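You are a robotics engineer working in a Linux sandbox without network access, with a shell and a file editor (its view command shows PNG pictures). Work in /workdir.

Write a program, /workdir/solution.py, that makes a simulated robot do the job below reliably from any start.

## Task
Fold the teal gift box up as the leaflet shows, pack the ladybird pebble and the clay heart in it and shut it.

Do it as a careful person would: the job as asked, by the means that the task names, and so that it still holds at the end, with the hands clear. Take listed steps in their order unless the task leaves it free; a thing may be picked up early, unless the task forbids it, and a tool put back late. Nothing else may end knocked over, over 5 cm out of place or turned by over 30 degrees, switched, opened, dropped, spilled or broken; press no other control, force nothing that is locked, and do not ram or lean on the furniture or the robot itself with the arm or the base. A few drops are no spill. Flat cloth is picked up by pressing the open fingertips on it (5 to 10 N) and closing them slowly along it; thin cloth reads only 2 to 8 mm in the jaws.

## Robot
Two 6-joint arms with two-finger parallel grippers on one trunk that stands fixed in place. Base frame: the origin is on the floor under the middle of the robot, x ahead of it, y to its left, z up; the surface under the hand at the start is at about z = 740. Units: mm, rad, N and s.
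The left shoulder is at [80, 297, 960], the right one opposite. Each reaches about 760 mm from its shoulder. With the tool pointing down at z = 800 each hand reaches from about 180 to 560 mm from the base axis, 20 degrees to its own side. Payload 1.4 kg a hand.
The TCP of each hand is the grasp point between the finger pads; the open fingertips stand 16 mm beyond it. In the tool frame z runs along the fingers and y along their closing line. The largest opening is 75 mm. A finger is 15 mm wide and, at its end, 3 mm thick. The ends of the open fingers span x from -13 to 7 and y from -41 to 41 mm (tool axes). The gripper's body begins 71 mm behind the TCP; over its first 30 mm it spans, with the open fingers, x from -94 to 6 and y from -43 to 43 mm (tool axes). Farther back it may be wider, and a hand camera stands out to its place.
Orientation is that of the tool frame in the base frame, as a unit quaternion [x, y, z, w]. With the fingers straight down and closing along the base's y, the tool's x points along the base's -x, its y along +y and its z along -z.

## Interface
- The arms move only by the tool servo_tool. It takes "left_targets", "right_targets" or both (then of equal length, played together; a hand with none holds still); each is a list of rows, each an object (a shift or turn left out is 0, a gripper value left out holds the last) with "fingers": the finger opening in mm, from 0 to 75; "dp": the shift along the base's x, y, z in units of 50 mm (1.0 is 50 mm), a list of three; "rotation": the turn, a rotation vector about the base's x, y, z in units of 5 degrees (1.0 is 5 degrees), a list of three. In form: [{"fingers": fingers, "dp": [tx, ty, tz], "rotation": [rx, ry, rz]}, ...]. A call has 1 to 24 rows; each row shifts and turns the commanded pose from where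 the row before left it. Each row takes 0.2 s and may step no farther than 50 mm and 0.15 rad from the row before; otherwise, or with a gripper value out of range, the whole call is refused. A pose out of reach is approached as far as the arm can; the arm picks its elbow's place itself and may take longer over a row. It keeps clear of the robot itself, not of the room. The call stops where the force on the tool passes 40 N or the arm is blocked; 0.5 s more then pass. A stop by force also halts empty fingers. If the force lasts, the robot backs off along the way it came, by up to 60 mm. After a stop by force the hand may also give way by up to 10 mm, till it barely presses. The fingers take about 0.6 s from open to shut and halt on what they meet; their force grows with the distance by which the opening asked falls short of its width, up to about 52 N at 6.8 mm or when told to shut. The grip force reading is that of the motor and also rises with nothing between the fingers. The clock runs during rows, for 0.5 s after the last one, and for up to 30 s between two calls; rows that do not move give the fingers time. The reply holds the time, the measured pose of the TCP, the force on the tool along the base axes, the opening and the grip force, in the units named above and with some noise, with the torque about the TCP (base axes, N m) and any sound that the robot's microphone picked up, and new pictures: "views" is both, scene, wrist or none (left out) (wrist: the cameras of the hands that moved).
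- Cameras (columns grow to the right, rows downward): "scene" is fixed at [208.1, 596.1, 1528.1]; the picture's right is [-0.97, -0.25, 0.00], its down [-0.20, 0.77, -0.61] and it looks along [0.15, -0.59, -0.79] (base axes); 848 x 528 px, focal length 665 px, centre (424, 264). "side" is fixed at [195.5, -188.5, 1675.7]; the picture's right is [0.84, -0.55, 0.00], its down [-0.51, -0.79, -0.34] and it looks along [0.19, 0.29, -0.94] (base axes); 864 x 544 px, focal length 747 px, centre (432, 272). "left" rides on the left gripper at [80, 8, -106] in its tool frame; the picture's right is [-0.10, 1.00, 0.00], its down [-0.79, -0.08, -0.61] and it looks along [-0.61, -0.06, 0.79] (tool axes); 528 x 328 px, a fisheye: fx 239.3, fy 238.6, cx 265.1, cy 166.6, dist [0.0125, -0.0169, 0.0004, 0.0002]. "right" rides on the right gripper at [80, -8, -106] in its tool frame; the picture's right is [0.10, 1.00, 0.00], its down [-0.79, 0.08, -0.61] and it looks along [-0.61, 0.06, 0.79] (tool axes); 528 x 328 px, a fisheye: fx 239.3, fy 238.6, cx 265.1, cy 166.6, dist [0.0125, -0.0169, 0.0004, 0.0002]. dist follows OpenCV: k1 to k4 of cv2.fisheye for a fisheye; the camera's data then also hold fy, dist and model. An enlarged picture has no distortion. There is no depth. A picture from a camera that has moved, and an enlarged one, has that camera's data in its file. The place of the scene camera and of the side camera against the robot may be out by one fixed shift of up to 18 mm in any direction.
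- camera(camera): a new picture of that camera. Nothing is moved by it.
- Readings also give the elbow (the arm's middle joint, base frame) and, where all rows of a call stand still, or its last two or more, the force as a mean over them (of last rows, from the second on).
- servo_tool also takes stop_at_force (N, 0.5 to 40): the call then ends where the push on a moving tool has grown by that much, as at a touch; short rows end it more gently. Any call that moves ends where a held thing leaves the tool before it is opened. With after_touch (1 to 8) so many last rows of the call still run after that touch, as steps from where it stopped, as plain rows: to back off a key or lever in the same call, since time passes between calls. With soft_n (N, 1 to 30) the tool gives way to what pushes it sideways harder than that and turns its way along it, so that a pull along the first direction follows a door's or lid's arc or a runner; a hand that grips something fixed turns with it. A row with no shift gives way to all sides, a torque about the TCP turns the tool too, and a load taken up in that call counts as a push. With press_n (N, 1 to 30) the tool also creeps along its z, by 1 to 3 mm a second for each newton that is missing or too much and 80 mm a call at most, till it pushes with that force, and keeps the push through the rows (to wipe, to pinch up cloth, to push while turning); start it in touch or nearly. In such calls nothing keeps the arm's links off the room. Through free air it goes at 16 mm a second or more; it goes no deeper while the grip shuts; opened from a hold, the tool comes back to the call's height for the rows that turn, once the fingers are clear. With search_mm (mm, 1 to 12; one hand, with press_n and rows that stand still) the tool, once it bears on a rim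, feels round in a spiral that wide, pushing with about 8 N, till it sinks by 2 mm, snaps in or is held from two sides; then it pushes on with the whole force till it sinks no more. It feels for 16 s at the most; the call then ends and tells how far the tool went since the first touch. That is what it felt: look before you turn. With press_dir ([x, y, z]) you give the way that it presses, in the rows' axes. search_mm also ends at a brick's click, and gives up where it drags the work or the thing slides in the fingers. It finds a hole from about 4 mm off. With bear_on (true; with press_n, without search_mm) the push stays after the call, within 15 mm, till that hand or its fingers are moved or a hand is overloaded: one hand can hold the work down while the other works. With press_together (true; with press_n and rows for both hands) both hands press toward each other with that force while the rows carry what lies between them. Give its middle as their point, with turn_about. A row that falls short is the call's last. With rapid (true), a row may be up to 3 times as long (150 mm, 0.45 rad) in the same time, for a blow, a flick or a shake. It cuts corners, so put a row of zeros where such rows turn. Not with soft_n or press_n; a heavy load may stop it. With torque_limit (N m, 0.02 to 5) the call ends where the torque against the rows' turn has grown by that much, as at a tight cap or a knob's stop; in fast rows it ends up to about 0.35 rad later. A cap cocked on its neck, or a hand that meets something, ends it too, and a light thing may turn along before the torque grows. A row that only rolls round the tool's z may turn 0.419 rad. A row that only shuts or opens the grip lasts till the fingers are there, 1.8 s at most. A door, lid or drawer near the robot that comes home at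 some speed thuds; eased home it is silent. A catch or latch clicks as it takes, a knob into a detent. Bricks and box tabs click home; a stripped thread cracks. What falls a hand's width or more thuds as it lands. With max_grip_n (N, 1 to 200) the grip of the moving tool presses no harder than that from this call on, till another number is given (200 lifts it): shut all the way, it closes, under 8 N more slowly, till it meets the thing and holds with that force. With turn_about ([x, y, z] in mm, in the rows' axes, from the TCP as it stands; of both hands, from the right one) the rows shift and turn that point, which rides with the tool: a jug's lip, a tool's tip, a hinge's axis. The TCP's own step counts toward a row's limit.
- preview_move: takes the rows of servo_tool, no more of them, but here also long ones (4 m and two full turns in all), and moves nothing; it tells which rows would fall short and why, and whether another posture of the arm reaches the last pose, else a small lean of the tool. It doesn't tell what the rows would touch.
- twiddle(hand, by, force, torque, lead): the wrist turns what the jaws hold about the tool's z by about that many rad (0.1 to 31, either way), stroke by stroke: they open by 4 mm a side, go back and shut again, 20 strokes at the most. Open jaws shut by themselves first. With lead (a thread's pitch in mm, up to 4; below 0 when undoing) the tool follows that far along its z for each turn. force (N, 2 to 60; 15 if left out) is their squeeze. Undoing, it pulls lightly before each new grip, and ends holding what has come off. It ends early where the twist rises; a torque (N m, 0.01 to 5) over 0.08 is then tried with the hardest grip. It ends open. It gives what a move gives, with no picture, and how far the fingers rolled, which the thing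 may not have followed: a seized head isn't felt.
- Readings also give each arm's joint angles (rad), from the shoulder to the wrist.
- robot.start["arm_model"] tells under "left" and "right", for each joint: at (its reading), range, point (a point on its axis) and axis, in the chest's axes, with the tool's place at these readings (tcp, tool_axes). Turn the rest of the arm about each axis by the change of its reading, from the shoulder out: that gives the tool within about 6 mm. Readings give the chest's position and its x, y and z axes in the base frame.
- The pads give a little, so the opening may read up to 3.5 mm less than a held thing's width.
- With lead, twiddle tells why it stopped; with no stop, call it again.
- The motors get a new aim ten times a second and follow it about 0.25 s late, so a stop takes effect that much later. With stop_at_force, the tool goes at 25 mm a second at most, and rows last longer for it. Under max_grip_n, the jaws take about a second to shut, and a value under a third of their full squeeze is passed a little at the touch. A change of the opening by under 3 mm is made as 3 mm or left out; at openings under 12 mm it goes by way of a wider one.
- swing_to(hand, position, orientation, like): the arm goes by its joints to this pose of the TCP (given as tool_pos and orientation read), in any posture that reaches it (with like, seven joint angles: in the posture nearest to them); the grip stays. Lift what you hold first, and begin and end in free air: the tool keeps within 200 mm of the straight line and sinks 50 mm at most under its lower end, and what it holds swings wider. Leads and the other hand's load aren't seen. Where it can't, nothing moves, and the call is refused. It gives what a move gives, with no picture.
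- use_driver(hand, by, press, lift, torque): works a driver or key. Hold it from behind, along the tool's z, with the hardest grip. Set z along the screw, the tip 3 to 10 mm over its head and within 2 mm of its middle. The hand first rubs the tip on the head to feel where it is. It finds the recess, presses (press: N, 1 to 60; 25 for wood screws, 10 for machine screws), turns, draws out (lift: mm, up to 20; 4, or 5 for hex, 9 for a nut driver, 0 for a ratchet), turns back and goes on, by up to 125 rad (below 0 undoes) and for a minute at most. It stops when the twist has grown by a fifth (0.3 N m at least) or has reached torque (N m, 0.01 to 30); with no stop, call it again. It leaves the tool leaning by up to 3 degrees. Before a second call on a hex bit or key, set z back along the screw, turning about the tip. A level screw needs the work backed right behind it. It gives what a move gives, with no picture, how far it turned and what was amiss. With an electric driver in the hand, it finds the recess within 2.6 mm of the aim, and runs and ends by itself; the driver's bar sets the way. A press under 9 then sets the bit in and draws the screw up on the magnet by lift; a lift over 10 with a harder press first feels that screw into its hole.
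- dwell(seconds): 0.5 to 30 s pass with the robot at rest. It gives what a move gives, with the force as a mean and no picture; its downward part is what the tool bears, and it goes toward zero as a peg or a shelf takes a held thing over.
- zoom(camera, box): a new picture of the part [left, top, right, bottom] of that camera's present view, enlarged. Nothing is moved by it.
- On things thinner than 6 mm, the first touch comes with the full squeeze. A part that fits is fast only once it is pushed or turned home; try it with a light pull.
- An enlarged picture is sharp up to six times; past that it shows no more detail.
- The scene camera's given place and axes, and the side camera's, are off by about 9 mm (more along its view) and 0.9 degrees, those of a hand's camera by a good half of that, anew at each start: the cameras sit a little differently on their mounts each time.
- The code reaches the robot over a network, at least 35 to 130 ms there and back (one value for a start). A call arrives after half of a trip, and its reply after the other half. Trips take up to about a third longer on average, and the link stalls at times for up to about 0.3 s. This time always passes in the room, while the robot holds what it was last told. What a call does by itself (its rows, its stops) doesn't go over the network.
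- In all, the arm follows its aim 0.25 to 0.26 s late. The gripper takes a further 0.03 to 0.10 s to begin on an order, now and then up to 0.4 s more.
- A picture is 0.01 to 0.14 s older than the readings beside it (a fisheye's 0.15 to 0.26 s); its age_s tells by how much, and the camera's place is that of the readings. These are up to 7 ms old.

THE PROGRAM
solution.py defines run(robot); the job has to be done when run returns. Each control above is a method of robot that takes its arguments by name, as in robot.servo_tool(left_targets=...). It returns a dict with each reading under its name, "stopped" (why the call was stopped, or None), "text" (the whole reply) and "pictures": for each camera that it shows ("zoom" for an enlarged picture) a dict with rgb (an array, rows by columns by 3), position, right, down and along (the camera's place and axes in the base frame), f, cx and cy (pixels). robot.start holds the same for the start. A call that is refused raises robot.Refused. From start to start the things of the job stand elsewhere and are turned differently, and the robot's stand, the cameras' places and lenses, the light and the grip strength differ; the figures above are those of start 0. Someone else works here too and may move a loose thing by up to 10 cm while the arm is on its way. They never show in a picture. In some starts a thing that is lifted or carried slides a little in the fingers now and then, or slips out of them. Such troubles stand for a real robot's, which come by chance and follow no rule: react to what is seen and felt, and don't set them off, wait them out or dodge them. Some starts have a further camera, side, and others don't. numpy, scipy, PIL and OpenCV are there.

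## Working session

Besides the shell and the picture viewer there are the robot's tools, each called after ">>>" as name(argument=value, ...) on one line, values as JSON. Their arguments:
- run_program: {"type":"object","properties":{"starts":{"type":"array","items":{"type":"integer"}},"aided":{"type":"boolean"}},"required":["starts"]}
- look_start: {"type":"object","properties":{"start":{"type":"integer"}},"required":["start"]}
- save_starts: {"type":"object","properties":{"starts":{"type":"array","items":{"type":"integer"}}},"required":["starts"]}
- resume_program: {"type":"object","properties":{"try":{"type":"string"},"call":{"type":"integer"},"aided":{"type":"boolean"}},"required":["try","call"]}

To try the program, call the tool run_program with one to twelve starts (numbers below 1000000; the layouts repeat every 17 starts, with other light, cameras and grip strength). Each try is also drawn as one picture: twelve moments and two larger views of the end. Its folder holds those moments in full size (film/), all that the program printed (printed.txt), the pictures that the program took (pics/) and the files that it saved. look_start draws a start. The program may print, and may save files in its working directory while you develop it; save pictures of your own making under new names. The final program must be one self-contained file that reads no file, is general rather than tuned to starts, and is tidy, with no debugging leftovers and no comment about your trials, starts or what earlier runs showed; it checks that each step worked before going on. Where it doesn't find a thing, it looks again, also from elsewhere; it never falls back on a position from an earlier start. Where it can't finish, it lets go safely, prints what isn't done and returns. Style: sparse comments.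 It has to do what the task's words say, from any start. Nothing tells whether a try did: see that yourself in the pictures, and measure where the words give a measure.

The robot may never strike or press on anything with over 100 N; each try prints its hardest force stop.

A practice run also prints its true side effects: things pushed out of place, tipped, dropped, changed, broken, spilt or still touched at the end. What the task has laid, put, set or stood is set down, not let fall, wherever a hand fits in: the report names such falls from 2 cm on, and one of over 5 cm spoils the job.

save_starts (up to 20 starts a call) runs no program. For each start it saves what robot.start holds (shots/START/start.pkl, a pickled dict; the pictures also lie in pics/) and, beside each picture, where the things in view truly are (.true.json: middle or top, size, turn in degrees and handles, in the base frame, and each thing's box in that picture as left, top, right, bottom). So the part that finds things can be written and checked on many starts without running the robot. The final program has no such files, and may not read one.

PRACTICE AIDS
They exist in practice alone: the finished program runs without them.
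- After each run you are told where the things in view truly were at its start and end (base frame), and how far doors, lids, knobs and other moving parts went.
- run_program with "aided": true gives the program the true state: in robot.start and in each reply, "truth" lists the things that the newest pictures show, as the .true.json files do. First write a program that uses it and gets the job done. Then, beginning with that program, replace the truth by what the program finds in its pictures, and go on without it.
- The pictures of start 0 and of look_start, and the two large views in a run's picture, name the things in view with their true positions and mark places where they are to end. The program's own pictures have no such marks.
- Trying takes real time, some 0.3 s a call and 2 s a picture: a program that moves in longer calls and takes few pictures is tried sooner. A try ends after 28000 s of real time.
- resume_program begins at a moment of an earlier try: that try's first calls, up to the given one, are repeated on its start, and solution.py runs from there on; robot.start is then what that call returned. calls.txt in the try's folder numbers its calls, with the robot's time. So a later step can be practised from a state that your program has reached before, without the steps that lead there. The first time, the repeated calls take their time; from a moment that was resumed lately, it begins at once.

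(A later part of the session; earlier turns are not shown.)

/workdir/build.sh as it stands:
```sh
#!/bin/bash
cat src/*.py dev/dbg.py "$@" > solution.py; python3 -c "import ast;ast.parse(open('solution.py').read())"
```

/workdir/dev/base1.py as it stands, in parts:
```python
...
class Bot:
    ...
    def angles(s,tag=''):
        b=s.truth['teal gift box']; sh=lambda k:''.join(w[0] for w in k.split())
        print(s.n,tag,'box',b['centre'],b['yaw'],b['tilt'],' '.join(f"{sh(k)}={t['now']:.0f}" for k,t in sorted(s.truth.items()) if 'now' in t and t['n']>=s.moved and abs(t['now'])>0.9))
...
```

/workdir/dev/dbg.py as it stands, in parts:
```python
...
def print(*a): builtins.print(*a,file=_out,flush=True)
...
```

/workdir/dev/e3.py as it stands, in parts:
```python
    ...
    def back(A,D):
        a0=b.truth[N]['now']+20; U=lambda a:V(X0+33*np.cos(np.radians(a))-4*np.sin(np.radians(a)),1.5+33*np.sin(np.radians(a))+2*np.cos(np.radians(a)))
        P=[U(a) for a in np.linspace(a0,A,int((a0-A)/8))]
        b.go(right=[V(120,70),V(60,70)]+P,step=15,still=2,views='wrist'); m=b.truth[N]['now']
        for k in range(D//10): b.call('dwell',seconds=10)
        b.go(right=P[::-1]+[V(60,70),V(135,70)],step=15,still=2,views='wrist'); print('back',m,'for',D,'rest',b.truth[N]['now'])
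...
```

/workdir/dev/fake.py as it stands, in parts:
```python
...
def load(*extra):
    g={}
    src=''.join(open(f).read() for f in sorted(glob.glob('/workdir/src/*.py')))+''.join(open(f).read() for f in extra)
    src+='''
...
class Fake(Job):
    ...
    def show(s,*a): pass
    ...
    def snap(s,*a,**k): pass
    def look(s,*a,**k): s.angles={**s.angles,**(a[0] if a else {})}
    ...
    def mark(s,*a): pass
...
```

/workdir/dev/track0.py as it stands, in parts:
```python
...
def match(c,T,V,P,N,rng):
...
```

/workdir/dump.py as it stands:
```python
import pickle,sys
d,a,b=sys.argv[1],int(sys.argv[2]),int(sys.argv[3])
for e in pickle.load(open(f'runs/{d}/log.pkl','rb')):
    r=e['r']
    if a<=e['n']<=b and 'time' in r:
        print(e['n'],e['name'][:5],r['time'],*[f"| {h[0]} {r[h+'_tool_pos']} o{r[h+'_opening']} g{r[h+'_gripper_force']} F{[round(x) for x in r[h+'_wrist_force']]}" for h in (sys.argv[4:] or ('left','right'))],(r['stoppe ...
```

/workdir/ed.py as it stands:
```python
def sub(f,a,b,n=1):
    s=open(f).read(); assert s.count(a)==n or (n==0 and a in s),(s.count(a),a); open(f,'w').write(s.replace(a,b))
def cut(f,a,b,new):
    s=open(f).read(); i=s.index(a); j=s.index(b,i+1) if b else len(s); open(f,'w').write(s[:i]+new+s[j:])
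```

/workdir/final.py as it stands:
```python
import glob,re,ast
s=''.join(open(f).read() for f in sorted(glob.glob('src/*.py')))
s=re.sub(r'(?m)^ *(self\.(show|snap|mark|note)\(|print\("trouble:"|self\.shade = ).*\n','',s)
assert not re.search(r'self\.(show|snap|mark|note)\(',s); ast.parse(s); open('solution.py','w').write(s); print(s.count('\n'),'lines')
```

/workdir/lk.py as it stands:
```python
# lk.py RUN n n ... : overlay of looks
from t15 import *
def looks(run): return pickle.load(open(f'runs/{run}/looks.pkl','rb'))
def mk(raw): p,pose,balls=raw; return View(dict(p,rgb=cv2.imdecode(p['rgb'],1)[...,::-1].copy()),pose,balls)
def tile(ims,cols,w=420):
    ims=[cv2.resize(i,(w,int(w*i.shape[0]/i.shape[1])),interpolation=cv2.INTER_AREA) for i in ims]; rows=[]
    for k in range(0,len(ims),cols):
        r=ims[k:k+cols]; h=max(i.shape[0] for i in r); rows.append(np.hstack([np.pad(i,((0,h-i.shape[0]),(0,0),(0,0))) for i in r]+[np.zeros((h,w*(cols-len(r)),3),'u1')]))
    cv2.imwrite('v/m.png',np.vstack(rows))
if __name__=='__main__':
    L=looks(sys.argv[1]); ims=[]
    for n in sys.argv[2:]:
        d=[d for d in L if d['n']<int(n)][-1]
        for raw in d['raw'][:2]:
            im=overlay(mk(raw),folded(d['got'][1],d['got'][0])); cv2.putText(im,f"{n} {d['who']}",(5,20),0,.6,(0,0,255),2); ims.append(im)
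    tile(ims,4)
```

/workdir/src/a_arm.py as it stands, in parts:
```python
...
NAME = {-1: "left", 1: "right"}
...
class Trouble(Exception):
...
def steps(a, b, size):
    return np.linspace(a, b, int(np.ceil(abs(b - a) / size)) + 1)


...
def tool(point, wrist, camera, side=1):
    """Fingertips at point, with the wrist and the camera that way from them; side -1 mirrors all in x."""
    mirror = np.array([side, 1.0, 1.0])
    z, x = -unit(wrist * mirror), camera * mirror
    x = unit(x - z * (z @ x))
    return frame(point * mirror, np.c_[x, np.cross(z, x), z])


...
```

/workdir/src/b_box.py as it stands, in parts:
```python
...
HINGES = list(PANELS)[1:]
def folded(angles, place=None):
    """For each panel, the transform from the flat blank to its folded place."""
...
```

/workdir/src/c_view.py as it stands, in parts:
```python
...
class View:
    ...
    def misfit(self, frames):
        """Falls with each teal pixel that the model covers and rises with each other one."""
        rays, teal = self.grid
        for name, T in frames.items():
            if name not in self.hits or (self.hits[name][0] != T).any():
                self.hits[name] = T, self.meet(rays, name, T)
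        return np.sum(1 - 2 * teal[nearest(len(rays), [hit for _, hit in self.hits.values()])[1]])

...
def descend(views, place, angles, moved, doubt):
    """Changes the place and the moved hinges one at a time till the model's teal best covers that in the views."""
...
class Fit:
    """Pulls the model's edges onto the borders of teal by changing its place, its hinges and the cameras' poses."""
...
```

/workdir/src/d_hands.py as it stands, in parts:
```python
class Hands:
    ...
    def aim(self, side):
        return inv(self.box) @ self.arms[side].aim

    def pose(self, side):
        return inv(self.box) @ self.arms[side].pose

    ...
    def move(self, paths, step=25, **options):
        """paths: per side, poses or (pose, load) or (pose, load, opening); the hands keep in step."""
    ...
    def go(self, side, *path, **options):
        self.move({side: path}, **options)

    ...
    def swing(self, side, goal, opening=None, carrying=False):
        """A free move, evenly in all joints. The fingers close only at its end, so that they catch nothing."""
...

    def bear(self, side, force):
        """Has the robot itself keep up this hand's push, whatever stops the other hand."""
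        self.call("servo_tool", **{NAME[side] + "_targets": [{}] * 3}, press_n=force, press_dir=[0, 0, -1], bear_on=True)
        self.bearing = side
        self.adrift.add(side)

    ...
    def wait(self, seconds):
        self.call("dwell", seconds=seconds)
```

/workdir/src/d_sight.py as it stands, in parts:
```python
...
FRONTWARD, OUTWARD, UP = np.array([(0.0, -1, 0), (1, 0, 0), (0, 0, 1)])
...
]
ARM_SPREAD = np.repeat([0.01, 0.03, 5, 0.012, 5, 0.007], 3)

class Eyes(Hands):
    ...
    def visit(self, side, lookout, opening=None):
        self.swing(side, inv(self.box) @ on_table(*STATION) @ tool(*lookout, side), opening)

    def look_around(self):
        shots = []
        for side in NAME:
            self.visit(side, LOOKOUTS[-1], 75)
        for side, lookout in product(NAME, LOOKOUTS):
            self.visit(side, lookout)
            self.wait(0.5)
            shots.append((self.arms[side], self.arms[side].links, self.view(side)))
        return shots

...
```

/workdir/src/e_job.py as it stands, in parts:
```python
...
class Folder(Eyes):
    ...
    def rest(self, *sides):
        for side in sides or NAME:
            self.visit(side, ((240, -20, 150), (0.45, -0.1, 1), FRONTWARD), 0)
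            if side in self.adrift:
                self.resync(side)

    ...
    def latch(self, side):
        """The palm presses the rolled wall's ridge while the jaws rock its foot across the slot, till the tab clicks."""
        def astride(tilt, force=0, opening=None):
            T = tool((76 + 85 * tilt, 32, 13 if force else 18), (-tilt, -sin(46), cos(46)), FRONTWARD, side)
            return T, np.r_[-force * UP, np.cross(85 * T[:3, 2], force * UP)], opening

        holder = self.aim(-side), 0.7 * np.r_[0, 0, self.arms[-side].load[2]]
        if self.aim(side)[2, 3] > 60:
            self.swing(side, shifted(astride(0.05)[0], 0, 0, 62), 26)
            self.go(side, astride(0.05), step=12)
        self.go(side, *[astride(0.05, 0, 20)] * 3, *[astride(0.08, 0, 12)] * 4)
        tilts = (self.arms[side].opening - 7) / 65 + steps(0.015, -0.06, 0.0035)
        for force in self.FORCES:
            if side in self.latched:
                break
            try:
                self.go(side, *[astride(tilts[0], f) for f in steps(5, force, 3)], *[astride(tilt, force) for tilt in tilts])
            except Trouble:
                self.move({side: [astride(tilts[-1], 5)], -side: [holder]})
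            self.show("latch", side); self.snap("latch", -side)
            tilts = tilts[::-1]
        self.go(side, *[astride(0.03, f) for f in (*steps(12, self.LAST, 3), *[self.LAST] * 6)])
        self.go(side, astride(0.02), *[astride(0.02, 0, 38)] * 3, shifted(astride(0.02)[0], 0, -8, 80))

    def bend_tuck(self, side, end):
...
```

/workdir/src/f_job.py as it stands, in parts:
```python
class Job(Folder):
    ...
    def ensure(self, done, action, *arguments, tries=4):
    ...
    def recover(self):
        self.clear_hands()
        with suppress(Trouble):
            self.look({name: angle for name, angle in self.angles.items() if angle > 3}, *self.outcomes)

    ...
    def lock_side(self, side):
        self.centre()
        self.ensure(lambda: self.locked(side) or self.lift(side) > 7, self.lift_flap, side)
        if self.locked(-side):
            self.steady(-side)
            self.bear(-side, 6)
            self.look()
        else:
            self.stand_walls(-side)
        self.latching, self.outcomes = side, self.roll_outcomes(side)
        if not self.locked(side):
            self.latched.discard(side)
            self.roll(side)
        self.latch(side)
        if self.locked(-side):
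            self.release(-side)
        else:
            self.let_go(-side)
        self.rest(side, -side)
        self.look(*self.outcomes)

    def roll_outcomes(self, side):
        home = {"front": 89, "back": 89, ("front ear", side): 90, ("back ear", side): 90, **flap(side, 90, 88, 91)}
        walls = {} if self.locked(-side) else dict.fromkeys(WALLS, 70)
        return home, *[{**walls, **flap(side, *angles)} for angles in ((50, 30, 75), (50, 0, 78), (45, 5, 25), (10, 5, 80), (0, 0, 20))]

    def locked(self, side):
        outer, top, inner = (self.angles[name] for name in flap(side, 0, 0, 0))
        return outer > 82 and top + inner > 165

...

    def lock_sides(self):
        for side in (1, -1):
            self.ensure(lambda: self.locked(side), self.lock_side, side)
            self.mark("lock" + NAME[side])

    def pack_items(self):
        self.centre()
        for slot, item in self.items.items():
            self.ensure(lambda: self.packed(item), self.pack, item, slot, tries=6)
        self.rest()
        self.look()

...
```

View /workdir/v/m.png

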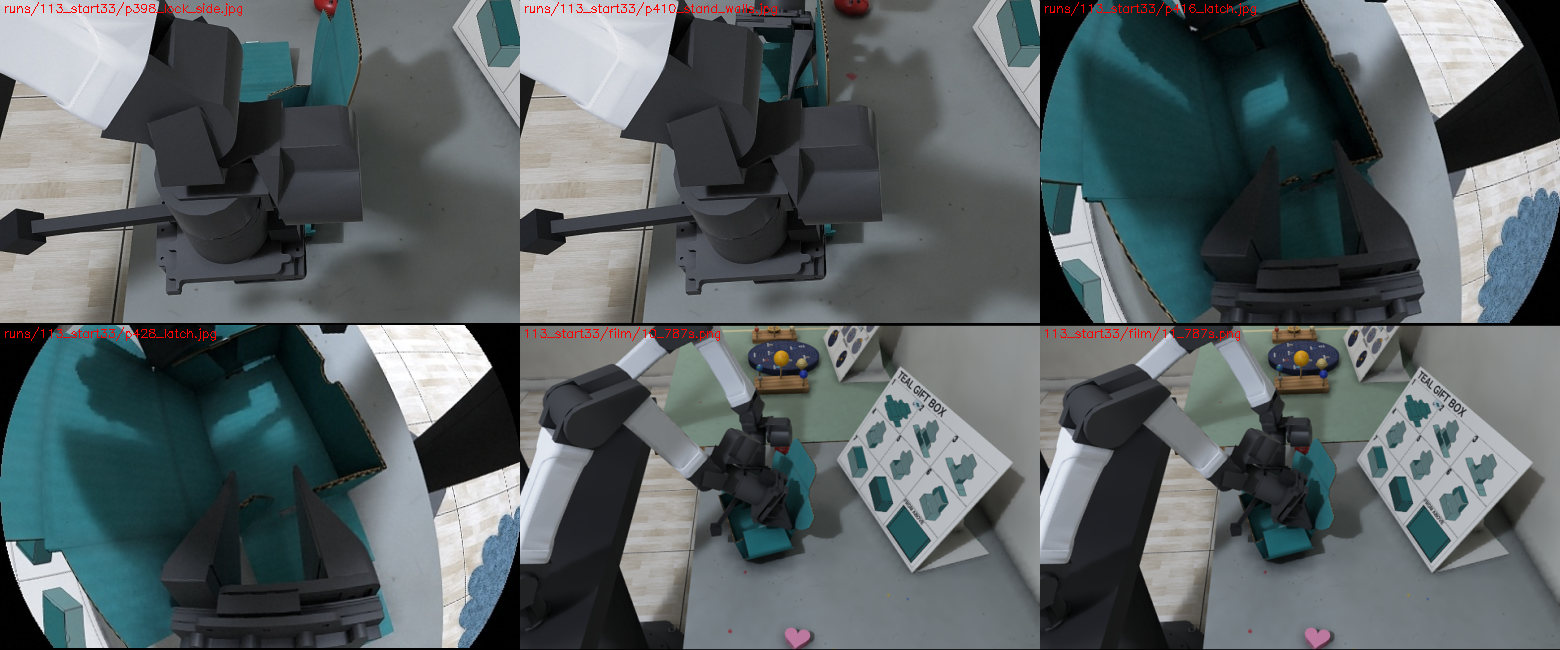

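```bash
cd /workdir && cat t15.py | head -30; cat > t29.py <<'E'
from lk import *
def costs(d):
    views=[mk(r) for r in d['raw'][:2]]; g=d['guesses']; moved=[n for n in HINGES if any(n in x for x in g)]
    out=[]
    for x in g:
        c,p,a=descend(views,d['place'],{**d['angles'],**x},moved,0)
        vs=[mk(r) for r in d['raw'][:2]]
        spread=[5,5,2]+[6 if n in moved else .3+1.5*(a[n]>3) for n in HINGES]
        f=Fit(vs,p,a,spread,[(0.7,.003)]*2,(8,5,3)); fr=folded(f.angles,f.place)
        out.append((round(c),round(sum(v.misfit(fr) for v in vs)),round(f.share,2),int(f.matched.sum()),[round(f.angles[n]) for n in moved if n[0] in('outer','top','inner')]))
    return out
if __name__=='__main__':
  for run in sys.argv[1:]:
    for d in looks(run):
        if d['who']=='lock_side' and d['guesses']:
            print(run,d['n'])
            for o in costs(d): print('   ',o)
E
python3 t29.py 113_start33 112_start33 | head -24; rm -f v/m.png; python3 lk.py 113_start33 398 410
```

```text
import sys,time; sys.path.insert(0,'dev')
from fake import load
globals().update(load())
def replay(run):
    start,scene,D=pickle.load(open(f'runs/{run}/cal.pkl','rb')); FR.start=start; j=Fake(FR); shots=[]
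    j.show=lambda *a:a[0]=="cal" and print(*[np.round(x,2) if not isinstance(x,str) else x for x in a])
    for i in (0,13):
      for k in [*range(2,13),1,0]:
        d=D[i+k]; a=j.arms[d['side']]
        for b in j.arms.values(): b.read(d['last'])
        a.lead=d['lead']; FR.camera=lambda camera:{'pictures':{camera:d['pic']}}
        shots.append((a,a.links,j.view(d['side'])))
    return j,shots,D[-1]['truth']
def overlay(v,frames,k=1):
    im=v.rgb[...,::-1].astype('u1').copy(); im[v.clear<500]//=2; im[v.clear<500,2]+=40; im=cv2.resize(im,None,fx=k,fy=k)
    P,o,px,n=v.edges(frames); off=v.border(px,n,3)
    for p,f in zip(px,off): cv2.circle(im,tuple(np.round(((p+.5)*k-.5)*8).astype(int).tolist()),8,(0,255,255) if abs(f)<1.5 else (0,0,255),-1,16,3)
    return im
if __name__=='__main__':
  for st in sys.argv[1:]:
    j,shots,truth=replay(f'092_start{st}'); t=time.time(); b=truth['teal gift box']
    print(st,round(j.calibrate(shots),2),b['centre'],b['yaw'],round(time.time()-t),*[a.errors[18:] for a in j.arms.values()])
    pickle.dump((j.place,[a.errors for a in j.arms.values()]),open(f'v/c{st}.pkl','wb'))
  ims=[overlay(v,folded(j.angles,j.place),.7) for _,_,v in shots[:15]]
  cv2.imwrite('v/m.png',np.vstack([np.hstack(ims[i:i+5]) for i in range(0,15,5)]))
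113_start33 394
    (-4856, -4934, np.float64(0.84), 653, [99, 86, 91])
    (-4820, -4915, np.float64(0.9), 628, [52, 35, 76])
    (-4814, -4940, np.float64(0.86), 622, [73, 13, 79])
    (-4808, -4919, np.float64(0.86), 621, [74, 31, 57])
    (-4755, -4852, np.float64(0.83), 610, [47, 25, 86])
    (-4351, -4465, np.float64(0.72), 605, [26, 12, 20])
112_start33 396
    (-4844, -4897, np.float64(0.84), 671, [98, 97, 90])
    (-4883, -4942, np.float64(0.92), 601, [52, 35, 76])
    (-4845, -4909, np.float64(0.88), 608, [73, 13, 79])
    (-4813, -4893, np.float64(0.87), 607, [71, 31, 51])
    (-4745, -4934, np.float64(0.92), 617, [51, 23, 86])
    (-4389, -4463, np.float64(0.72), 601, [26, 12, 20])
112_start33 453
    (406, 357, np.float64(0.03), 14, [74, 109, 110])
    (1346, 1220, np.float64(0.02), 20, [23, 3, 45])
    (1235, 1321, np.float64(0.03), 26, [16, -28, 56])
    (1220, 1379, np.float64(0.04), 33, [31, 6, 24])
    (1095, 1273, np.float64(0.05), 44, [-18, -23, 46])
    (1038, 1201, np.float64(0.05), 47, [-20, -20, 16])
```

View /workdir/v/m.png

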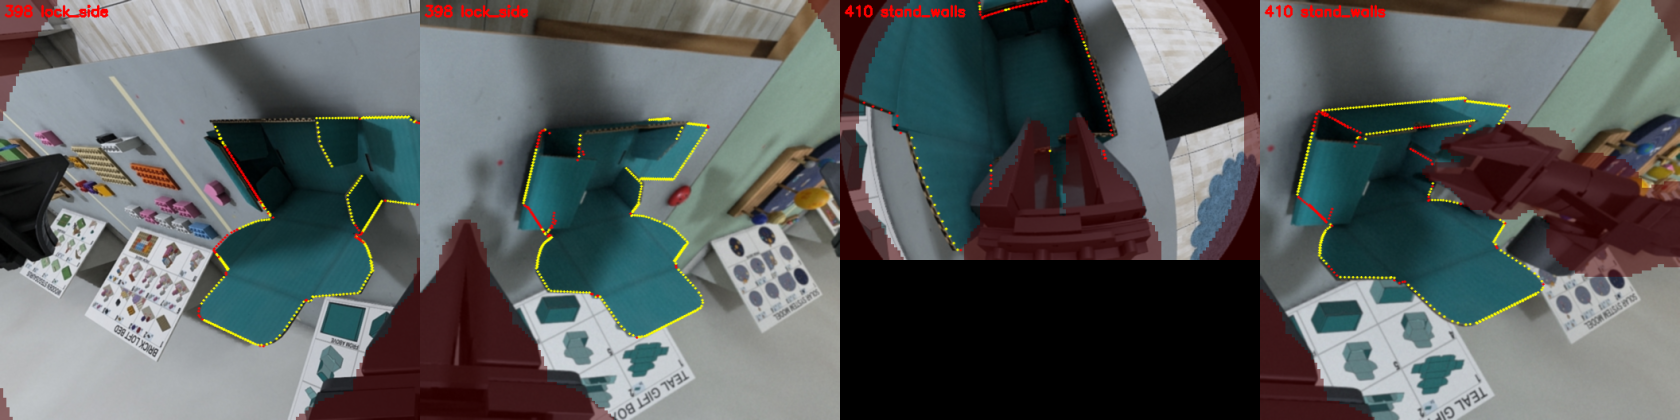

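```bash
cd /workdir && cat > t30.py <<'E'
import sys,re,glob
for f in sorted(sum([glob.glob(f'runs/{p}*/out.txt') for p in sys.argv[1:]],[])):
    s='';on=False
    for l in open(f):
        m=re.match(r'   # (\d+) (roll|latch) (.).* F \[.* +([-\d.]+) *\] o',l)
        if m:
            on=True; s+=(f' |{m[3]}' if m[2]=='roll' else f' {float(m[4]):.0f}')
        elif on and 'click' in l: s+=' c'
        elif on and ('passed its limit' in l or 'blocked' in l): s+=' STOP'+''.join(re.findall(r'row (\d+)',l))+'@'+''.join(re.findall(r'at (\d+) N',l))
        elif on and re.match(r'\d+ (lock_side|inspect|recover)',l): on=False; s+=' '+' '.join(re.findall(r' (t[RL]=\d+)',l.split('|')[0]))
    if s: print(f[5:-8],s[:200])
E
python3 t30.py 10 111
```

```text
102_start1  |R c 24 tR=93 |L c 24 tL=93
103_start8  |L c 24 tL=93
104_start8  |L 12 17 20 c 21 23 STOP20@40 STOP20@40
105_start0  |R c 22 tR=93 |L 22 c 25 tL=91
105_start10  |R 19 c 22 tR=92 |L STOP18@44 7 26 c 24 tL=93
105_start16  |R c 19 tR=92 |L 19 24 c 25 tL=92
105_start3  |R 21 c 25 tR=92 |L 19 c 21 tL=92
105_start5  |R 25 26 c 24 tR=92 |L c 20 tL=92
106_start19  |R 24 c 26 tR=92 |L 6 26 c 3 tL=92
106_start23  |R 22 25 24 c 27 tR=89 |L c 20 tL=91 tR=87
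106_start26  |R 20 25 21 24 22 c 25 tR=92 |L c 19 tL=84
106_start29  |R STOP11@53 10 30 27 STOP20@40 10 30 38 27 33 c tR=82 |L c 22 tL=92 tR=80
106_start30  |R 25 c 26 tR=87 |L 19 c 25 tL=91 tR=86
106_start31  |R 23 27 26 32 c 26 tR=93 |L c 17 tL=90
111_start17  |R 22 26 26 28 29 c 32 tR=91 |L c 21 tL=89 tR=90
111_start18  |R c 22 tR=94 |L c 22 tL=92 tR=92
111_start20  |R 21 26 c 24 tR=92 |L c 22 tL=93 tR=91
111_start21  |R 22 c 25 tR=91 |L STOP5@40 4 26 c 25 tL=93
111_start22  |R STOP18@40 5 27 24 30 26 29 27 30 28 32 29 33 tR=93 6 28 27 31 28 33 32 35 33 35 STOP23@40 6 STOP23@41 6 STOP12@117 STOP12@117 tR=80 19 24 24 26 24 27 26 29 27 29 29 30 tR=93 23 28 26 28 30 33 31 3
111_start24  |R c 22 tR=92 |L c 21 tL=92 tR=90
111_start25  |R 16 c 20 tR=92 |L c 19 tL=91 tR=90
111_start27  |R STOP7@47 6 27 c 25 tR=89 |L STOP5@40 6 27 c 24 tL=93
111_start28  |R 24 c 28 tR=92 |L 23 29 c 24 tL=91 tR=91
111_start33  |R STOP17@40 7 31 25 28 c 26 tR=82 |L c 18 tL=92 tR=80
```

```bash
cd /workdir && cat > /tmp/e.py <<'E'
import sys; sys.path.insert(0,'.')
from ed import *
f='src/e_job.py'
sub(f,'''        holder = self.aim(-side), 0.7 * np.r_[0, 0, self.arms[-side].load[2]]
''','''        hold = self.pose(-side), -0.8 * self.arms[-side].load[2]
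''')
sub(f,'''            except Trouble:
                self.move({side: [astride(tilts[-1], 5)], -side: [holder]})
            self.show("latch", side); self.snap("latch", -side)
''','''            except Trouble:
                self.go(side, astride(tilts[-1], 5))
                self.press(-side, *hold)
            self.show("latch", side); self.snap("latch", -side)
            if self.pose(side)[2, 3] > 40:
                raise Trouble("the jaws don't straddle the side wall")
''')
f='src/d_hands.py'
sub(f,'''    def bear(self, side, force):''','''    def press(self, side, T, force):
        """Builds up a downward push by degrees, and only as long as something bears it."""
        for part in steps(0, force, 2.5):
            self.go(side, (T, (0, 0, -part)))
            self.show("press", side)
            if self.pose(side)[2, 3] < T[2, 3] - 10:
                raise Trouble(f"the {NAME[side]} hand lost its hold")

    def bear(self, side, force):''')
f='src/f_job.py'
cut(f,'''        self.rest(side, -side)
        self.look(*self.outcomes)
''','    def roll_outcomes','''
    def stays_locked(self, side):
        """Looks along a side wall that has been worked on, from where it shows if it has sprung back."""
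        if self.latching == side:
            self.rest(-side)
            self.visit(side, ((85, 5, 130), (0, -0.5, 1), FRONTWARD), 0)
            self.look(*self.roll_outcomes(side))
            self.rest(side)
            self.look()
        return self.locked(side)

''')
sub(f,'self.ensure(lambda: self.locked(side), self.lock_side, side)','self.ensure(lambda: self.stays_locked(side), self.lock_side, side)')
E
python3 /tmp/e.py; grep -h "station\|raise_front" runs/111*/out.txt | grep raise_front | cut -c1-45 | awk 'NR%2' | tr '\n' ';'; grep -h "latch" runs/10[56]*/out.txt runs/111*/out.txt | grep '#' | sed 's/.* p \[//; s/\].*//' | awk '{print $3}' | sort -n | tail -12 | tr '\n' ' '
```

```text
261 raise_front [416.3  -0.8 -89.2]  | err [0;221 raise_front [421.3  -0.4 -90.1]  | err [ ;267 raise_front [417.2   1.1 -90.7]  | err [0;259 raise_front [419.1  -0.3 -88.5]  | err [0;221 raise_front [417.4   0.5 -90.4]  | err [0;297 raise_front [415.5  -0.8 -91.9]  | err [-;333 raise_front [416.4 -32.3 -89.1]  | err [-;344 raise_front [420.5 -19.6 -91.3]  | err [-;250 raise_front [420.9  -1.4 -89.7]  | err [0;286 raise_front [420.1  -0.5 -90.6]  | err [ ;11.4 11.6 13.4 14.4 14.6 14.9 15. 15.3 15.6 16.4 16.5 16.6 
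```

```bash
cd /workdir && cat > /tmp/e.py <<'E'
import sys; sys.path.insert(0,'.')
from ed import *
f='src/f_job.py'
sub(f,'''            self.visit(side, ((85, 5, 130), (0, -0.5, 1), FRONTWARD), 0)
            self.look(*self.roll_outcomes(side))
            self.rest(side)
            self.look()
''','''            self.swing(side, tool((85, -15, 130), (0, -0.5, 1), FRONTWARD, side), 0)
            self.look(*self.roll_outcomes(side))
            self.rest(side)
''')
sub('src/e_job.py','self.pose(side)[2, 3] > 40','self.pose(side)[2, 3] > 35')
E
python3 /tmp/e.py
cat > dev/x2.py <<'E'
def main(j):
    j.patience=4
    def once(side,F,L):
        j.FORCES=F; j.LAST=L
        try: j.lock_side(side)
        except Trouble as e: print('trouble',e); j.recover()
        print('locked',j.stays_locked(side))
    G=(23, 26, 26, 28, 28, 30, 30, 32, 32, 33)
    once(1,(20,),18); j.mark('a')
    once(1,G,25)
    once(-1,(),16); j.mark('b')
    once(-1,G,25)
    once(1,G,25)
E
./build.sh runs/111_start33/mark_turn_ears.txt dev/x2.py
```

```text
(no output)
```

>>> resume_program(try="111_start33", call=359, aided=true)

```text
start 33: the program ran to its end; ended at 984 s after 197 calls; force stops 1, the hardest at 41 N; side effects: none; picture: runs/114_start33/film.png
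truly, at the start (base frame, mm): teal gift box middle [510.0, 73.0, 741.0], turned 116.0 degrees; ladybird pebble middle [507.0, 266.0, 751.0], turned 7.0 degrees; teal gift box inside top [506.0, 71.0, 743.0], turned 116.0 degrees; clay heart middle [466.0, -190.0, 748.0], turned -73.0 degrees; white one-by-four window frame middle [422.0, -493.0, 761.0], turned 93.0 degrees; black one-by-two brick middle [418.0, -574.0, 752.0], turned -88.0 degrees; orange three-by-eight building plate middle [499.0, -525.0, 745.0], turned 89.0 degrees; pink two-by-three brick middle [574.0, -485.0, 752.0], turned -88.0 degrees; pink two-by-three brick middle [573.0, -563.0, 752.0], turned 89.0 degrees; mercury ball middle [473.0, 663.0, 773.0], turned -170.0 degrees; light blue two-by-four brick middle [637.0, -494.0, 752.0], turned -87.0 degrees; teal gift box right inner wall middle [431.0, 235.0, 741.0], turned to -0.0 degrees (shut 90.0, open 0.0); white two-by-three brick middle [639.0, -580.0, 752.0], turned 93.0 degrees; teal gift box left lid wing middle [410.0, -81.0, 741.0], turned to 0.0 degrees (shut 90.0, open 0.0); teal gift box right wall top middle [445.0, 206.0, 741.0], turned to -0.0 degrees (shut 90.0, open 0.0)
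truly, at the end (base frame, mm): teal gift box middle [434.0, -5.0, 741.0], turned -94.0 degrees; ladybird pebble middle [524.0, 301.0, 751.0], turned -30.0 degrees; teal gift box inside top [438.0, -5.0, 743.0], turned -94.0 degrees; clay heart middle [508.0, -309.0, 748.0], turned -14.0 degrees; teal gift box right lid wing middle [478.0, -102.0, 850.0], turned to 0.4 degrees (shut 90.0, open 0.0); teal gift box left lid wing middle [491.0, 85.0, 850.0], turned to 0.0 degrees (shut 90.0, open 0.0); teal gift box right wall top middle [428.0, -85.0, 802.0], turned to 92.7 degrees (shut 90.0, open 0.0); teal gift box left wall top middle [439.0, 75.0, 802.0], turned to 90.9 degrees (shut 90.0, open 0.0); teal gift box left front ear middle [412.0, 77.0, 770.0], turned to 89.4 degrees (shut 90.0, open 0.0); teal gift box right outer wall middle [428.0, -88.0, 772.0], turned to 89.6 degrees (shut 90.0, open 0.0); teal gift box right front ear middle [401.0, -83.0, 770.0], turned to 89.9 degrees (shut 90.0, open 0.0); teal gift box left outer wall middle [440.0, 78.0, 772.0], turned to 89.5 degrees (shut 90.0, open 0.0); teal gift box right inner wall middle [429.0, -81.0, 773.0], turned to 86.6 degrees (shut 90.0, open 0.0); teal gift box left inner wall middle [439.0, 71.0, 773.0], turned to 88.4 degrees (shut 90.0, open 0.0); teal gift box right back ear middle [456.0, -87.0, 771.0], turned to 89.8 degrees (shut 90.0, open 0.0); teal gift box left back ear middle [467.0, 73.0, 771.0], turned to 89.4 degrees (shut 90.0, open 0.0)
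truly, parts that move: teal gift box right inner wall turns from 90 (shut) to 0 (open) degrees: -0 at the start, -0 to 136.4 on the way, 86.6 at the end; teal gift box left lid wing turns from 90 (shut) to 0 (open) degrees: 0 at the start, 0 to 0 on the way, 0 at the end; teal gift box right wall top turns from 90 (shut) to 0 (open) degrees: -0 at the start, -0 to 93.8 on the way, 92.7 at the end; teal gift box left inner wall turns from 90 (shut) to 0 (open) degrees: 19.9 at the start, 19.8 to 137.7 on the way, 88.4 at the end; teal gift box left wall top turns from 90 (shut) to 0 (open) degrees: 0.6 at the start, 0.5 to 92.3 on the way, 90.9 at the end; teal gift box right front ear turns from 90 (shut) to 0 (open) degrees: 93.5 at the start, 89.1 to 93.5 on the way, 89.9 at the end; teal gift box right outer wall turns from 90 (shut) to 0 (open) degrees: 0 at the start, 0 to 90.5 on the way, 89.6 at the end; teal gift box left front ear turns from 90 (shut) to 0 (open) degrees: 99.9 at the start, 89 to 104.9 on the way, 89.4 at the end
```

```bash
cd /workdir && grep -v "left the tool" runs/114*/out.txt | cut -c1-200 | tail -50
```

```text
388   latch [424.0, -6.0, 741.0] -90.0 0 feL=103 feR=90 oR=90 tR=62 iR=117
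398 stays_locked [423.2  -0.5 -89.3] front=74 back=77 iL=20 feR=89 oR=52 tR=38 iR=73 | err [ 0.7 -0.5 -0. ] lid=2 iL=3 feR=2 sh 0.94  
locked False
MARK a 400 t=716 cpu=4
405 stand_walls [423.4  -0.5 -89.4] iL=20 feR=89 | err [0.5 0.3 0. ] iL=3 feR=2 sh 0.93  
412 stand_walls [423.1  -0.4 -89.4] front=93 back=85 feL=102 beL=94 iL=20 feR=89 | err [0.7 0.5 0. ] lid=2 feL=-2 iL=3 feR=2 beR=-2 sh 0.84  
419 stand_walls [423.4  -0.5 -89.4] iL=20 feR=89 beR=89 | err [ 0.5  0.1 -0. ] iL=3 feR=2 beR=-2 tR=-2 sh 0.93  
426 stand_walls [423.3  -0.4 -89.4] front=93 back=87 feL=103 beL=92 iL=20 feR=89 beR=89 | err [ 1.   0.6 -0.1] lid=2 feL=-2 beL=2 iL=3 feR=2 beR=-3 sh 0.83  
   # 428 roll R p [71.4 33.5 22.1] err [-2.6  1.5  4.1] F [ 3.7 -4.7  2.7] o 28.3 g 0.6
430   roll [425.0, -6.0, 741.0] -90.0 0 feL=103 beR=89 oR=89 tR=42 iR=115
   # 433 latch R p [86.2 31.7 11.2] err [ 8.9 -0.3 -1.8] F [-3.4  2.6 21.1] o 10.8 g 0.2
434   latch [425.0, -6.0, 741.0] -90.0 0 back=87 feL=103 beR=90 oR=90 tR=69 iR=110
   # 436 latch R p [84.9 29.1  6.1] err [ 1.3 -2.9 -6.9] F [ 8.9 -4.7 28.1] o 9.5 g 54.1
437   latch [425.0, -6.0, 741.0] -90.0 0 back=87 feL=104 beR=90 oR=90 tR=68 iR=112
   # 439 latch R p [83.6 28.9  8.8] err [ 6.3 -3.1 -4.2] F [-3.9  5.7 25.5] o 12.8 g 7.7
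440   latch [425.0, -5.0, 741.0] -90.0 0 back=88 feL=104 beR=89 oR=90 tR=70 iR=106
   # 442 latch R p [87.4 27.1  4.8] err [ 3.8 -4.9 -8.2] F [ 2.9 -2.  28.2] o 12.8 g 8.3
443   latch [425.0, -5.0, 741.0] -90.0 0 back=88 feL=105 beR=90 oR=90 tR=71 iR=110
   # 445 latch R p [88.1 29.   5. ] err [10.7 -3.  -8. ] F [-1.5  0.5 32.7] o 11.5 g 1.2
446   latch [425.0, -5.0, 741.0] -90.0 0 back=88 feL=105 beR=89 oR=90 tR=71 iR=108
  >> 447 heard: click
  >> 447 stopped in row 22 (right hand): the force on the tool passed its limit at 41 N (the readings are from after the stop); the commanded pose is now the measured one
   # 449 press L p [-56.4  -4.6  59.6] err [3.7 1.2 7.2] F [-0.5 -2.3  4.4] o 35.6 g 0.3
   # 450 press L p [-56.4  -4.6  58.8] err [3.6 1.3 6.4] F [0.  0.2 6.6] o 35.5 g 0.0
   # 451 press L p [-57.   -4.6  57.7] err [3.1 1.2 5.3] F [ 0.2 -0.8  8.9] o 35.6 g 0.1
   # 452 press L p [-58.7  -4.   56.3] err [1.3 1.8 3.9] F [ 0.7 -4.  13.6] o 35.6 g 0.3
   # 453 press L p [-57.7  -4.4  55.7] err [2.4 1.5 3.3] F [-1.4  0.3 15.8] o 35.6 g 0.0
   # 454 press L p [-58.4  -4.5  54.9] err [1.6 1.3 2.5] F [-0.3 -2.3 18.4] o 35.6 g 0.6
   # 455 press L p [-58.4  -4.3  53.8] err [1.7 1.5 1.4] F [-0.8  1.4 19.5] o 35.6 g 0.3
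   # 455 latch R p [82.6 34.9 11.5] err [-1.1  2.9 -1.5] F [ 3.2 -1.4  6.5] o 12.4 g 6.5
456   latch [429.0, -5.0, 741.0] -91.0 0 back=88 feL=96 beR=90 oR=90 tR=92 iR=88
467 stays_locked [425.9   3.9 -91. ] back=88 iL=20 beR=89 oR=90 tR=92 iR=88 | err [ 1.5 -1.6  0.2] lid=2 iL=3 tR=-4 iR=3 sh 0.93  
locked True
478 lock_side [425.6   3.4 -90.8] feL=95 tR=92 iR=89 | err [ 1.1 -1.2  0.1] lid=2 feL=4 tR=-4 iR=2 sh 0.87  
   # 481 roll L p [-71.   33.   24.2] err [3.  1.  6.2] F [-2.1 -3.7  3.7] o 27.7 g 1.1
483   roll [428.0, -3.0, 741.0] -92.0 0 feL=90 beL=90 oL=90 tL=17 iL=138 tR=92 iR=89
497 stays_locked [427.8   3.3 -91.1] feL=89 beL=89 oL=51 tL=37 iL=74 tR=90 | err [ 1.4  0.3 -0.1] lid=2 beL=-6 tL=-18 iL=19 tR=-3 sh 0.89  BAD
locked False
MARK b 499 t=886 cpu=13
508 lock_side [427.7   3.5 -91.2] beL=89 tR=91 | err [1.1 0.3 0.1] lid=2 beL=-6 tR=-3 sh 0.89  
   # 511 roll L p [-68.6  34.7  23.8] err [5.4 2.7 5.8] F [-1.5 -1.2  3. ] o 27.7 g 0.1
513   roll [433.0, -5.0, 741.0] -94.0 0 beL=90 oL=89 tL=38 iL=120 tR=91
  >> 516 heard: click
   # 516 latch L p [-77.6  30.5   4.9] err [ 1.1 -1.5 -8.1] F [ 3.5  1.1 21.7] o 11.7 g 0.2
517   latch [433.0, -5.0, 741.0] -94.0 0 beL=89 oL=90 tL=89 iL=91 tR=91
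529 stays_locked [431.8   1.6 -92.5] back=89 beL=89 oL=90 tL=92 iL=87 tR=90 | err [ 1.2  0.2 -0.1] lid=2 tL=-4 iL=4 tR=-2 sh 0.91  
locked True
540 lock_side [431.7   1.5 -93. ] tL=92 iL=88 tR=90 | err [ 1.5 -0.8 -0.1] lid=2 tL=-4 iL=3 tR=-2 sh 0.91  
555 stays_locked [432.9   0.5 -93.1] tL=91 tR=93 iR=87 | err [ 1.6 -0.9  0.1] lid=2 tL=-3 feR=-6 wR=2 tR=-5 iR=4 sh 0.89  
locked True
```

```bash
cd /workdir && cat > /tmp/e.py <<'E'
import sys; sys.path.insert(0,'.')
from ed import *
f='src/e_job.py'
sub(f,'for force in self.FORCES:','for force in (23, 26, 26, 28, 28, 30, 30, 32, 32, 33):')
sub(f,'for f in (*steps(12, self.LAST, 3), *[self.LAST] * 6)]','for f in (*steps(12, 25, 3), *[25] * 6)]')
f='src/f_job.py'
sub(f,'''            self.mark("lock" + NAME[side])
''','''            self.mark("lock" + NAME[side])
        self.mark("both")
        self.latching = None  # the first wall is pressed home once more, now that the tray is square
        self.ensure(lambda: self.latching and self.stays_locked(1), self.lock_side, 1)
''')
E
python3 /tmp/e.py
cat > dev/x2.py <<'E'
def main(j):
    j.latching=None
    j.ensure(lambda: j.latching and j.stays_locked(1), j.lock_side, 1)
    j.wait(20); j.snap('end',1,-1)
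E
./build.sh runs/111_start33/mark_lock_sides.txt dev/x2.py; tail -1 runs/111_start33/mark_lock_sides.txt; grep lock_side runs/111_start33/out.txt | cut -c1-200
```

```text
N0=446
413 lock_side [421.3   7.9 -88.2] iL=20 feR=89 oR=90 tR=82 iR=98 | err [ 1.3 -0.2 -0.2] iL=2 tR=6 iR=-7 sh 0.92  
422 lock_side [421.5   7.6 -88.2] iL=20 tR=81 iR=99 | err [ 1.1 -0.5  0.2] lid=2 iL=2 tR=6 iR=-8 sh 0.90  BAD
446 lock_side [423.8   7.2 -89.2] feL=89 beL=89 oL=90 tL=92 iL=88 tR=80 iR=99 | err [1.8 0.4 0.3] feL=3 tL=-4 iL=3 tR=8 iR=-8 sh 0.92  BAD
MARK lock_sides 446 t=803 cpu=48
```

```bash
cd /workdir && cat > /tmp/e.py <<'E'
import sys; sys.path.insert(0,'.')
from ed import *
f='src/f_job.py'
cut(f,'    def lock_sides(self):','    def pack_items','''    def lock_sides(self):
        for side in (1, -1, 1):  # the first wall is pressed home again once the tray is square
            self.latching = None
            self.ensure(lambda: self.latching and self.stays_locked(side), self.lock_side, side)
            self.mark("lock" + NAME[side] + str(len(self.latched)))

''')
cut(f,'    def stays_locked(self, side):','    def roll_outcomes','''    def stays_locked(self, side):
        """Looks along the side wall, from where it shows if it has sprung back."""
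        self.rest(-side)
        self.swing(side, tool((85, -15, 130), (0, -0.5, 1), FRONTWARD, side), 0)
        self.look(*self.roll_outcomes(side))
        self.rest(side)
        return self.locked(side)

''')
E
python3 /tmp/e.py; ./build.sh runs/111_start33/mark_lock_sides.txt dev/x2.py; sed -n '/def lock_side(/,/def hold_tray/p' src/f_job.py
```

```text
    def lock_side(self, side):
        self.centre()
        self.ensure(lambda: self.locked(side) or self.lift(side) > 7, self.lift_flap, side)
        if self.locked(-side):
            self.steady(-side)
            self.bear(-side, 6)
            self.look()
        else:
            self.stand_walls(-side)
        self.latching, self.outcomes = side, self.roll_outcomes(side)
        if not self.locked(side):
            self.latched.discard(side)
            self.roll(side)
        self.latch(side)
        if self.locked(-side):
            self.release(-side)
        else:
            self.let_go(-side)

    def stays_locked(self, side):
        """Looks along the side wall, from where it shows if it has sprung back."""
        self.rest(-side)
        self.swing(side, tool((85, -15, 130), (0, -0.5, 1), FRONTWARD, side), 0)
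        self.look(*self.roll_outcomes(side))
        self.rest(side)
        return self.locked(side)

    def roll_outcomes(self, side):
        home = {"front": 89, "back": 89, ("front ear", side): 90, ("back ear", side): 90, **flap(side, 90, 88, 91)}
        walls = {} if self.locked(-side) else dict.fromkeys(WALLS, 70)
        return home, *[{**walls, **flap(side, *angles)} for angles in ((50, 30, 75), (50, 0, 78), (45, 5, 25), (10, 5, 80), (0, 0, 20))]

    def locked(self, side):
        outer, top, inner = (self.angles[name] for name in flap(side, 0, 0, 0))
        return outer > 82 and top + inner > 165

    def hold_tray(self, side):
```

>>> resume_program(try="111_start33", call=446, aided=true)

```text
start 33: the program ran to its end; ended at 869 s after 29 calls; force stops 1, the hardest at 40 N; side effects: none; picture: runs/115_start33/film.png
truly, at the start (base frame, mm): teal gift box middle [510.0, 73.0, 741.0], turned 116.0 degrees; ladybird pebble middle [507.0, 266.0, 751.0], turned 7.0 degrees; teal gift box inside top [506.0, 71.0, 743.0], turned 116.0 degrees; clay heart middle [466.0, -190.0, 748.0], turned -73.0 degrees; white one-by-four window frame middle [422.0, -493.0, 761.0], turned 93.0 degrees; black one-by-two brick middle [418.0, -574.0, 752.0], turned -88.0 degrees; orange three-by-eight building plate middle [499.0, -525.0, 745.0], turned 89.0 degrees; pink two-by-three brick middle [574.0, -485.0, 752.0], turned -88.0 degrees; pink two-by-three brick middle [573.0, -563.0, 752.0], turned 89.0 degrees; mercury ball middle [473.0, 663.0, 773.0], turned -170.0 degrees; light blue two-by-four brick middle [637.0, -494.0, 752.0], turned -87.0 degrees; teal gift box right inner wall middle [431.0, 235.0, 741.0], turned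 to -0.0 degrees (shut 90.0, open 0.0); white two-by-three brick middle [639.0, -580.0, 752.0], turned 93.0 degrees; teal gift box left lid wing middle [410.0, -81.0, 741.0], turned to 0.0 degrees (shut 90.0, open 0.0); teal gift box right wall top middle [445.0, 206.0, 741.0], turned to -0.0 degrees (shut 90.0, open 0.0)
truly, at the end (base frame, mm): teal gift box middle [425.0, 2.0, 741.0], turned -90.0 degrees; ladybird pebble middle [524.0, 301.0, 751.0], turned -30.0 degrees; teal gift box inside top [429.0, 2.0, 743.0], turned -90.0 degrees; clay heart middle [508.0, -309.0, 748.0], turned -14.0 degrees; teal gift box left lid wing middle [476.0, 96.0, 850.0], turned to 0.0 degrees (shut 90.0, open 0.0); teal gift box left wall top middle [425.0, 82.0, 803.0], turned to 89.9 degrees (shut 90.0, open 0.0); teal gift box right lid wing middle [476.0, -92.0, 850.0], turned to 0.8 degrees (shut 90.0, open 0.0); teal gift box right wall top middle [426.0, -78.0, 802.0], turned to 92.0 degrees (shut 90.0, open 0.0); teal gift box left front ear middle [397.0, 82.0, 771.0], turned to 89.4 degrees (shut 90.0, open 0.0); teal gift box left outer wall middle [425.0, 86.0, 772.0], turned to 89.5 degrees (shut 90.0, open 0.0); teal gift box left inner wall middle [425.0, 78.0, 773.0], turned to 89.4 degrees (shut 90.0, open 0.0); teal gift box right front ear middle [398.0, -78.0, 771.0], turned to 90.0 degrees (shut 90.0, open 0.0); teal gift box right outer wall middle [426.0, -82.0, 772.0], turned to 89.6 degrees (shut 90.0, open 0.0); teal gift box left back ear middle [453.0, 82.0, 771.0], turned to 89.4 degrees (shut 90.0, open 0.0); teal gift box right inner wall middle [426.0, -74.0, 773.0], turned to 87.3 degrees (shut 90.0, open 0.0); teal gift box right back ear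 middle [454.0, -78.0, 771.0], turned to 90.0 degrees (shut 90.0, open 0.0)
truly, parts that move: teal gift box right inner wall turns from 90 (shut) to 0 (open) degrees: -0 at the start, -0 to 136.5 on the way, 87.3 at the end; teal gift box left lid wing turns from 90 (shut) to 0 (open) degrees: 0 at the start, 0 to 0 on the way, 0 at the end; teal gift box right wall top turns from 90 (shut) to 0 (open) degrees: -0 at the start, -0 to 92.8 on the way, 92 at the end; teal gift box left inner wall turns from 90 (shut) to 0 (open) degrees: 19.9 at the start, 19.8 to 138.7 on the way, 89.4 at the end; teal gift box left wall top turns from 90 (shut) to 0 (open) degrees: 0.6 at the start, 0.6 to 92.8 on the way, 89.9 at the end; teal gift box right front ear turns from 90 (shut) to 0 (open) degrees: 93.5 at the start, 89.3 to 93.5 on the way, 90 at the end; teal gift box right outer wall turns from 90 (shut) to 0 (open) degrees: 0 at the start, 0 to 90.5 on the way, 89.6 at the end; teal gift box left front ear turns from 90 (shut) to 0 (open) degrees: 99.9 at the start, 89.4 to 107.6 on the way, 89.4 at the end
```

```bash
cd /workdir && grep -v "left the tool" runs/115*/out.txt | cut -c1-200 | tail -50
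```

```text
456 lock_side [424.2   7.1 -88.8] feL=89 tL=91 iL=89 tR=80 iR=99 | err [0.8 0.5 0. ] lid=2 feL=3 tL=-3 iL=2 tR=8 iR=-8 sh 0.91  BAD
471 stays_locked [424.2   7.4 -88.9] tL=90 tR=92 iR=87 | err [ 1.4 -0.6  0. ] lid=2 tL=-2 feR=-6 tR=-4 iR=4 sh 0.91  
475   end [425.0, 2.0, 741.0] -90.0 0 feL=89 tL=90 iL=89 feR=90 tR=92 iR=87
```

```bash
cd /workdir && cat > /tmp/e.py <<'E'
import sys; sys.path.insert(0,'.')
from ed import *
f='src/d_sight.py'
sub(f,'''        self.wait(0.5)
        for spread in (spread, (130, 130, 42)):
            views''','''        for spread, elsewhere in ((spread, False), (FAR, False), (FAR, True)):
            for side, arm in self.arms.items():
                if elsewhere and not arm.load.any():
                    self.visit(side, ((190, -30, 200), UP, OUTWARD))
            self.wait(0.5)
            views''')
sub(f,'''ARM_SPREAD = np''','''FAR = (130, 130, 42)
ARM_SPREAD = np''')
f='src/e_job.py'
sub(f,'''        hold = self.pose(-side), -0.8''','''        def check():
            if self.pose(side)[2, 3] > 38:
                raise Trouble("the jaws don't straddle the side wall")

        hold = self.pose(-side), -0.8''')
sub(f,'''            if self.pose(side)[2, 3] > 35:
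                raise Trouble("the jaws don't straddle the side wall")
''','''            check()
''')
sub(f,'''            self.go(side, astride(0.05), step=12)
''','''            self.go(side, astride(0.05), step=12)
            self.show("astride", side)
            check()
''')
E
python3 /tmp/e.py; python3 dump.py 115_start33 457 463 right; ./build.sh dev/x2.py; timeout 500 python3 t27.py 0 3 8 10 11 2>&1 | grep -v follow | cut -c1-250
```

```text
457 servo 821.4 | r [447.6, -79.0, 826.8] o25.9 g0.1 F[0, 0, 2] 
458 servo 823.2 | r [448.6, -78.9, 765.1] o25.9 g0.0 F[0, 1, 3] 
459 servo 825.4 | r [448.9, -81.5, 765.1] o12.4 g2.5 F[-3, -2, 2] 
460 servo 828.8 | r [441.9, -86.8, 751.2] o12.1 g0.7 F[0, 0, 26] 
461 servo 832.2 | r [441.7, -77.1, 842.7] o38.2 g0.0 F[-2, -3, -1] 
462 servo 833.4 | r [441.8, -77.2, 842.8] o38.2 g0.2 F[0, -1, -1] 
463 servo 835.0 | r [441.8, -77.2, 842.8] o38.2 g0.0 F[0, -2, -2] 
0 [420.   0. -90.] [300. -20. -90.] ladyL0>[510. 320.] clayR0>[ 506. -286.] ladyL32>[429.  32.] clayR32>[427. -15.] {'fold_earl': (4, 24)}
3 [420.   0. -90.] [370. -10. -90.] ladyL0>[510. 300.] clayR0>[ 524. -254.] ladyL32>[429.  30.] clayR32>[431. -28.] {}
8 [410. -40. -90.] [280. -80. -90.] ladyL0>[500. 210.] clayR0>[ 504. -334.] ladyL32>[419.  -8.] clayR32>[421. -65.] {'carryl': (10, 30), 'fold_earl': (1, 22), 'fold_wingl': (21, 6)}
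10 [420. -20. -90.] [350. -40. -90.] ladyL0>[570. 220.] clayR0>[ 506. -326.] ladyL32>[429.  11.] clayR32>[427. -35.] {}
11 [420.   0. -90.] [390. -50. -90.] clayR0>[ 544. -249.] ladyL32>[429.  34.] clayR32>[427. -12.] {}
```

```bash
cd /workdir && cp -r src bak/src_116 && python3 final.py && python3 -m pyflakes solution.py 2>&1 | head; grep -n "show\|snap\|mark\|note\|truth\|print" solution.py; grep -n "#" solution.py | cut -c1-170
```

```text
1542 lines
python3.13: No module named pyflakes
349:    def shows(self, P):
380:        """Points where the model shows a border of teal: places, panel numbers, pixels and outward normals."""
386:        keep = self.shows(P)
538:            seen = view.shows(self.GRID) & (unit(view.pose[:3, 3] - self.GRID)[..., 2] > 0.35)
838:        shown = ["base", "front", "back"] + [name for name, panel in PANELS.items() if any(hinge in guesses[0] for hinge in panel.hinges)]
839:        subject = np.concatenate([apply(folded({**self.angles, **guess}, self.place)[name], PANELS[name].corners) for guess, name in product(guesses, shown)])
1430:        """Looks along the side wall, from where it shows if it has sprung back."""
1540:        print(f"Stopped because {trouble}. Not done: {', '.join(undone.values())}.")
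22:# Balls (x, y, z, radius) that cover a finger, the rest of the hand and a carried thing, from the fingertips.
121:        self.errors = np.zeros(18)  # joint offsets, arm's foot, camera's mount
218:PIVOT = np.array([0.0, 37, 0])  # the flat blank needs least room to turn about this point
221:# The flat blank, x along its length and y toward the lid. name: parent, hinge point, way out from it, outline.
1081:        shy = 0.3 * ("front" not in walls)  # keeps clear of the lid's wing
1204:        if start > 62:  # the tuck flap is in already
1219:    outcomes = ()  # the hinge angles that the move under way may leave, likeliest first
1505:        for side in (1, -1, 1):  # the first wall is pressed home again once the tray is square
```

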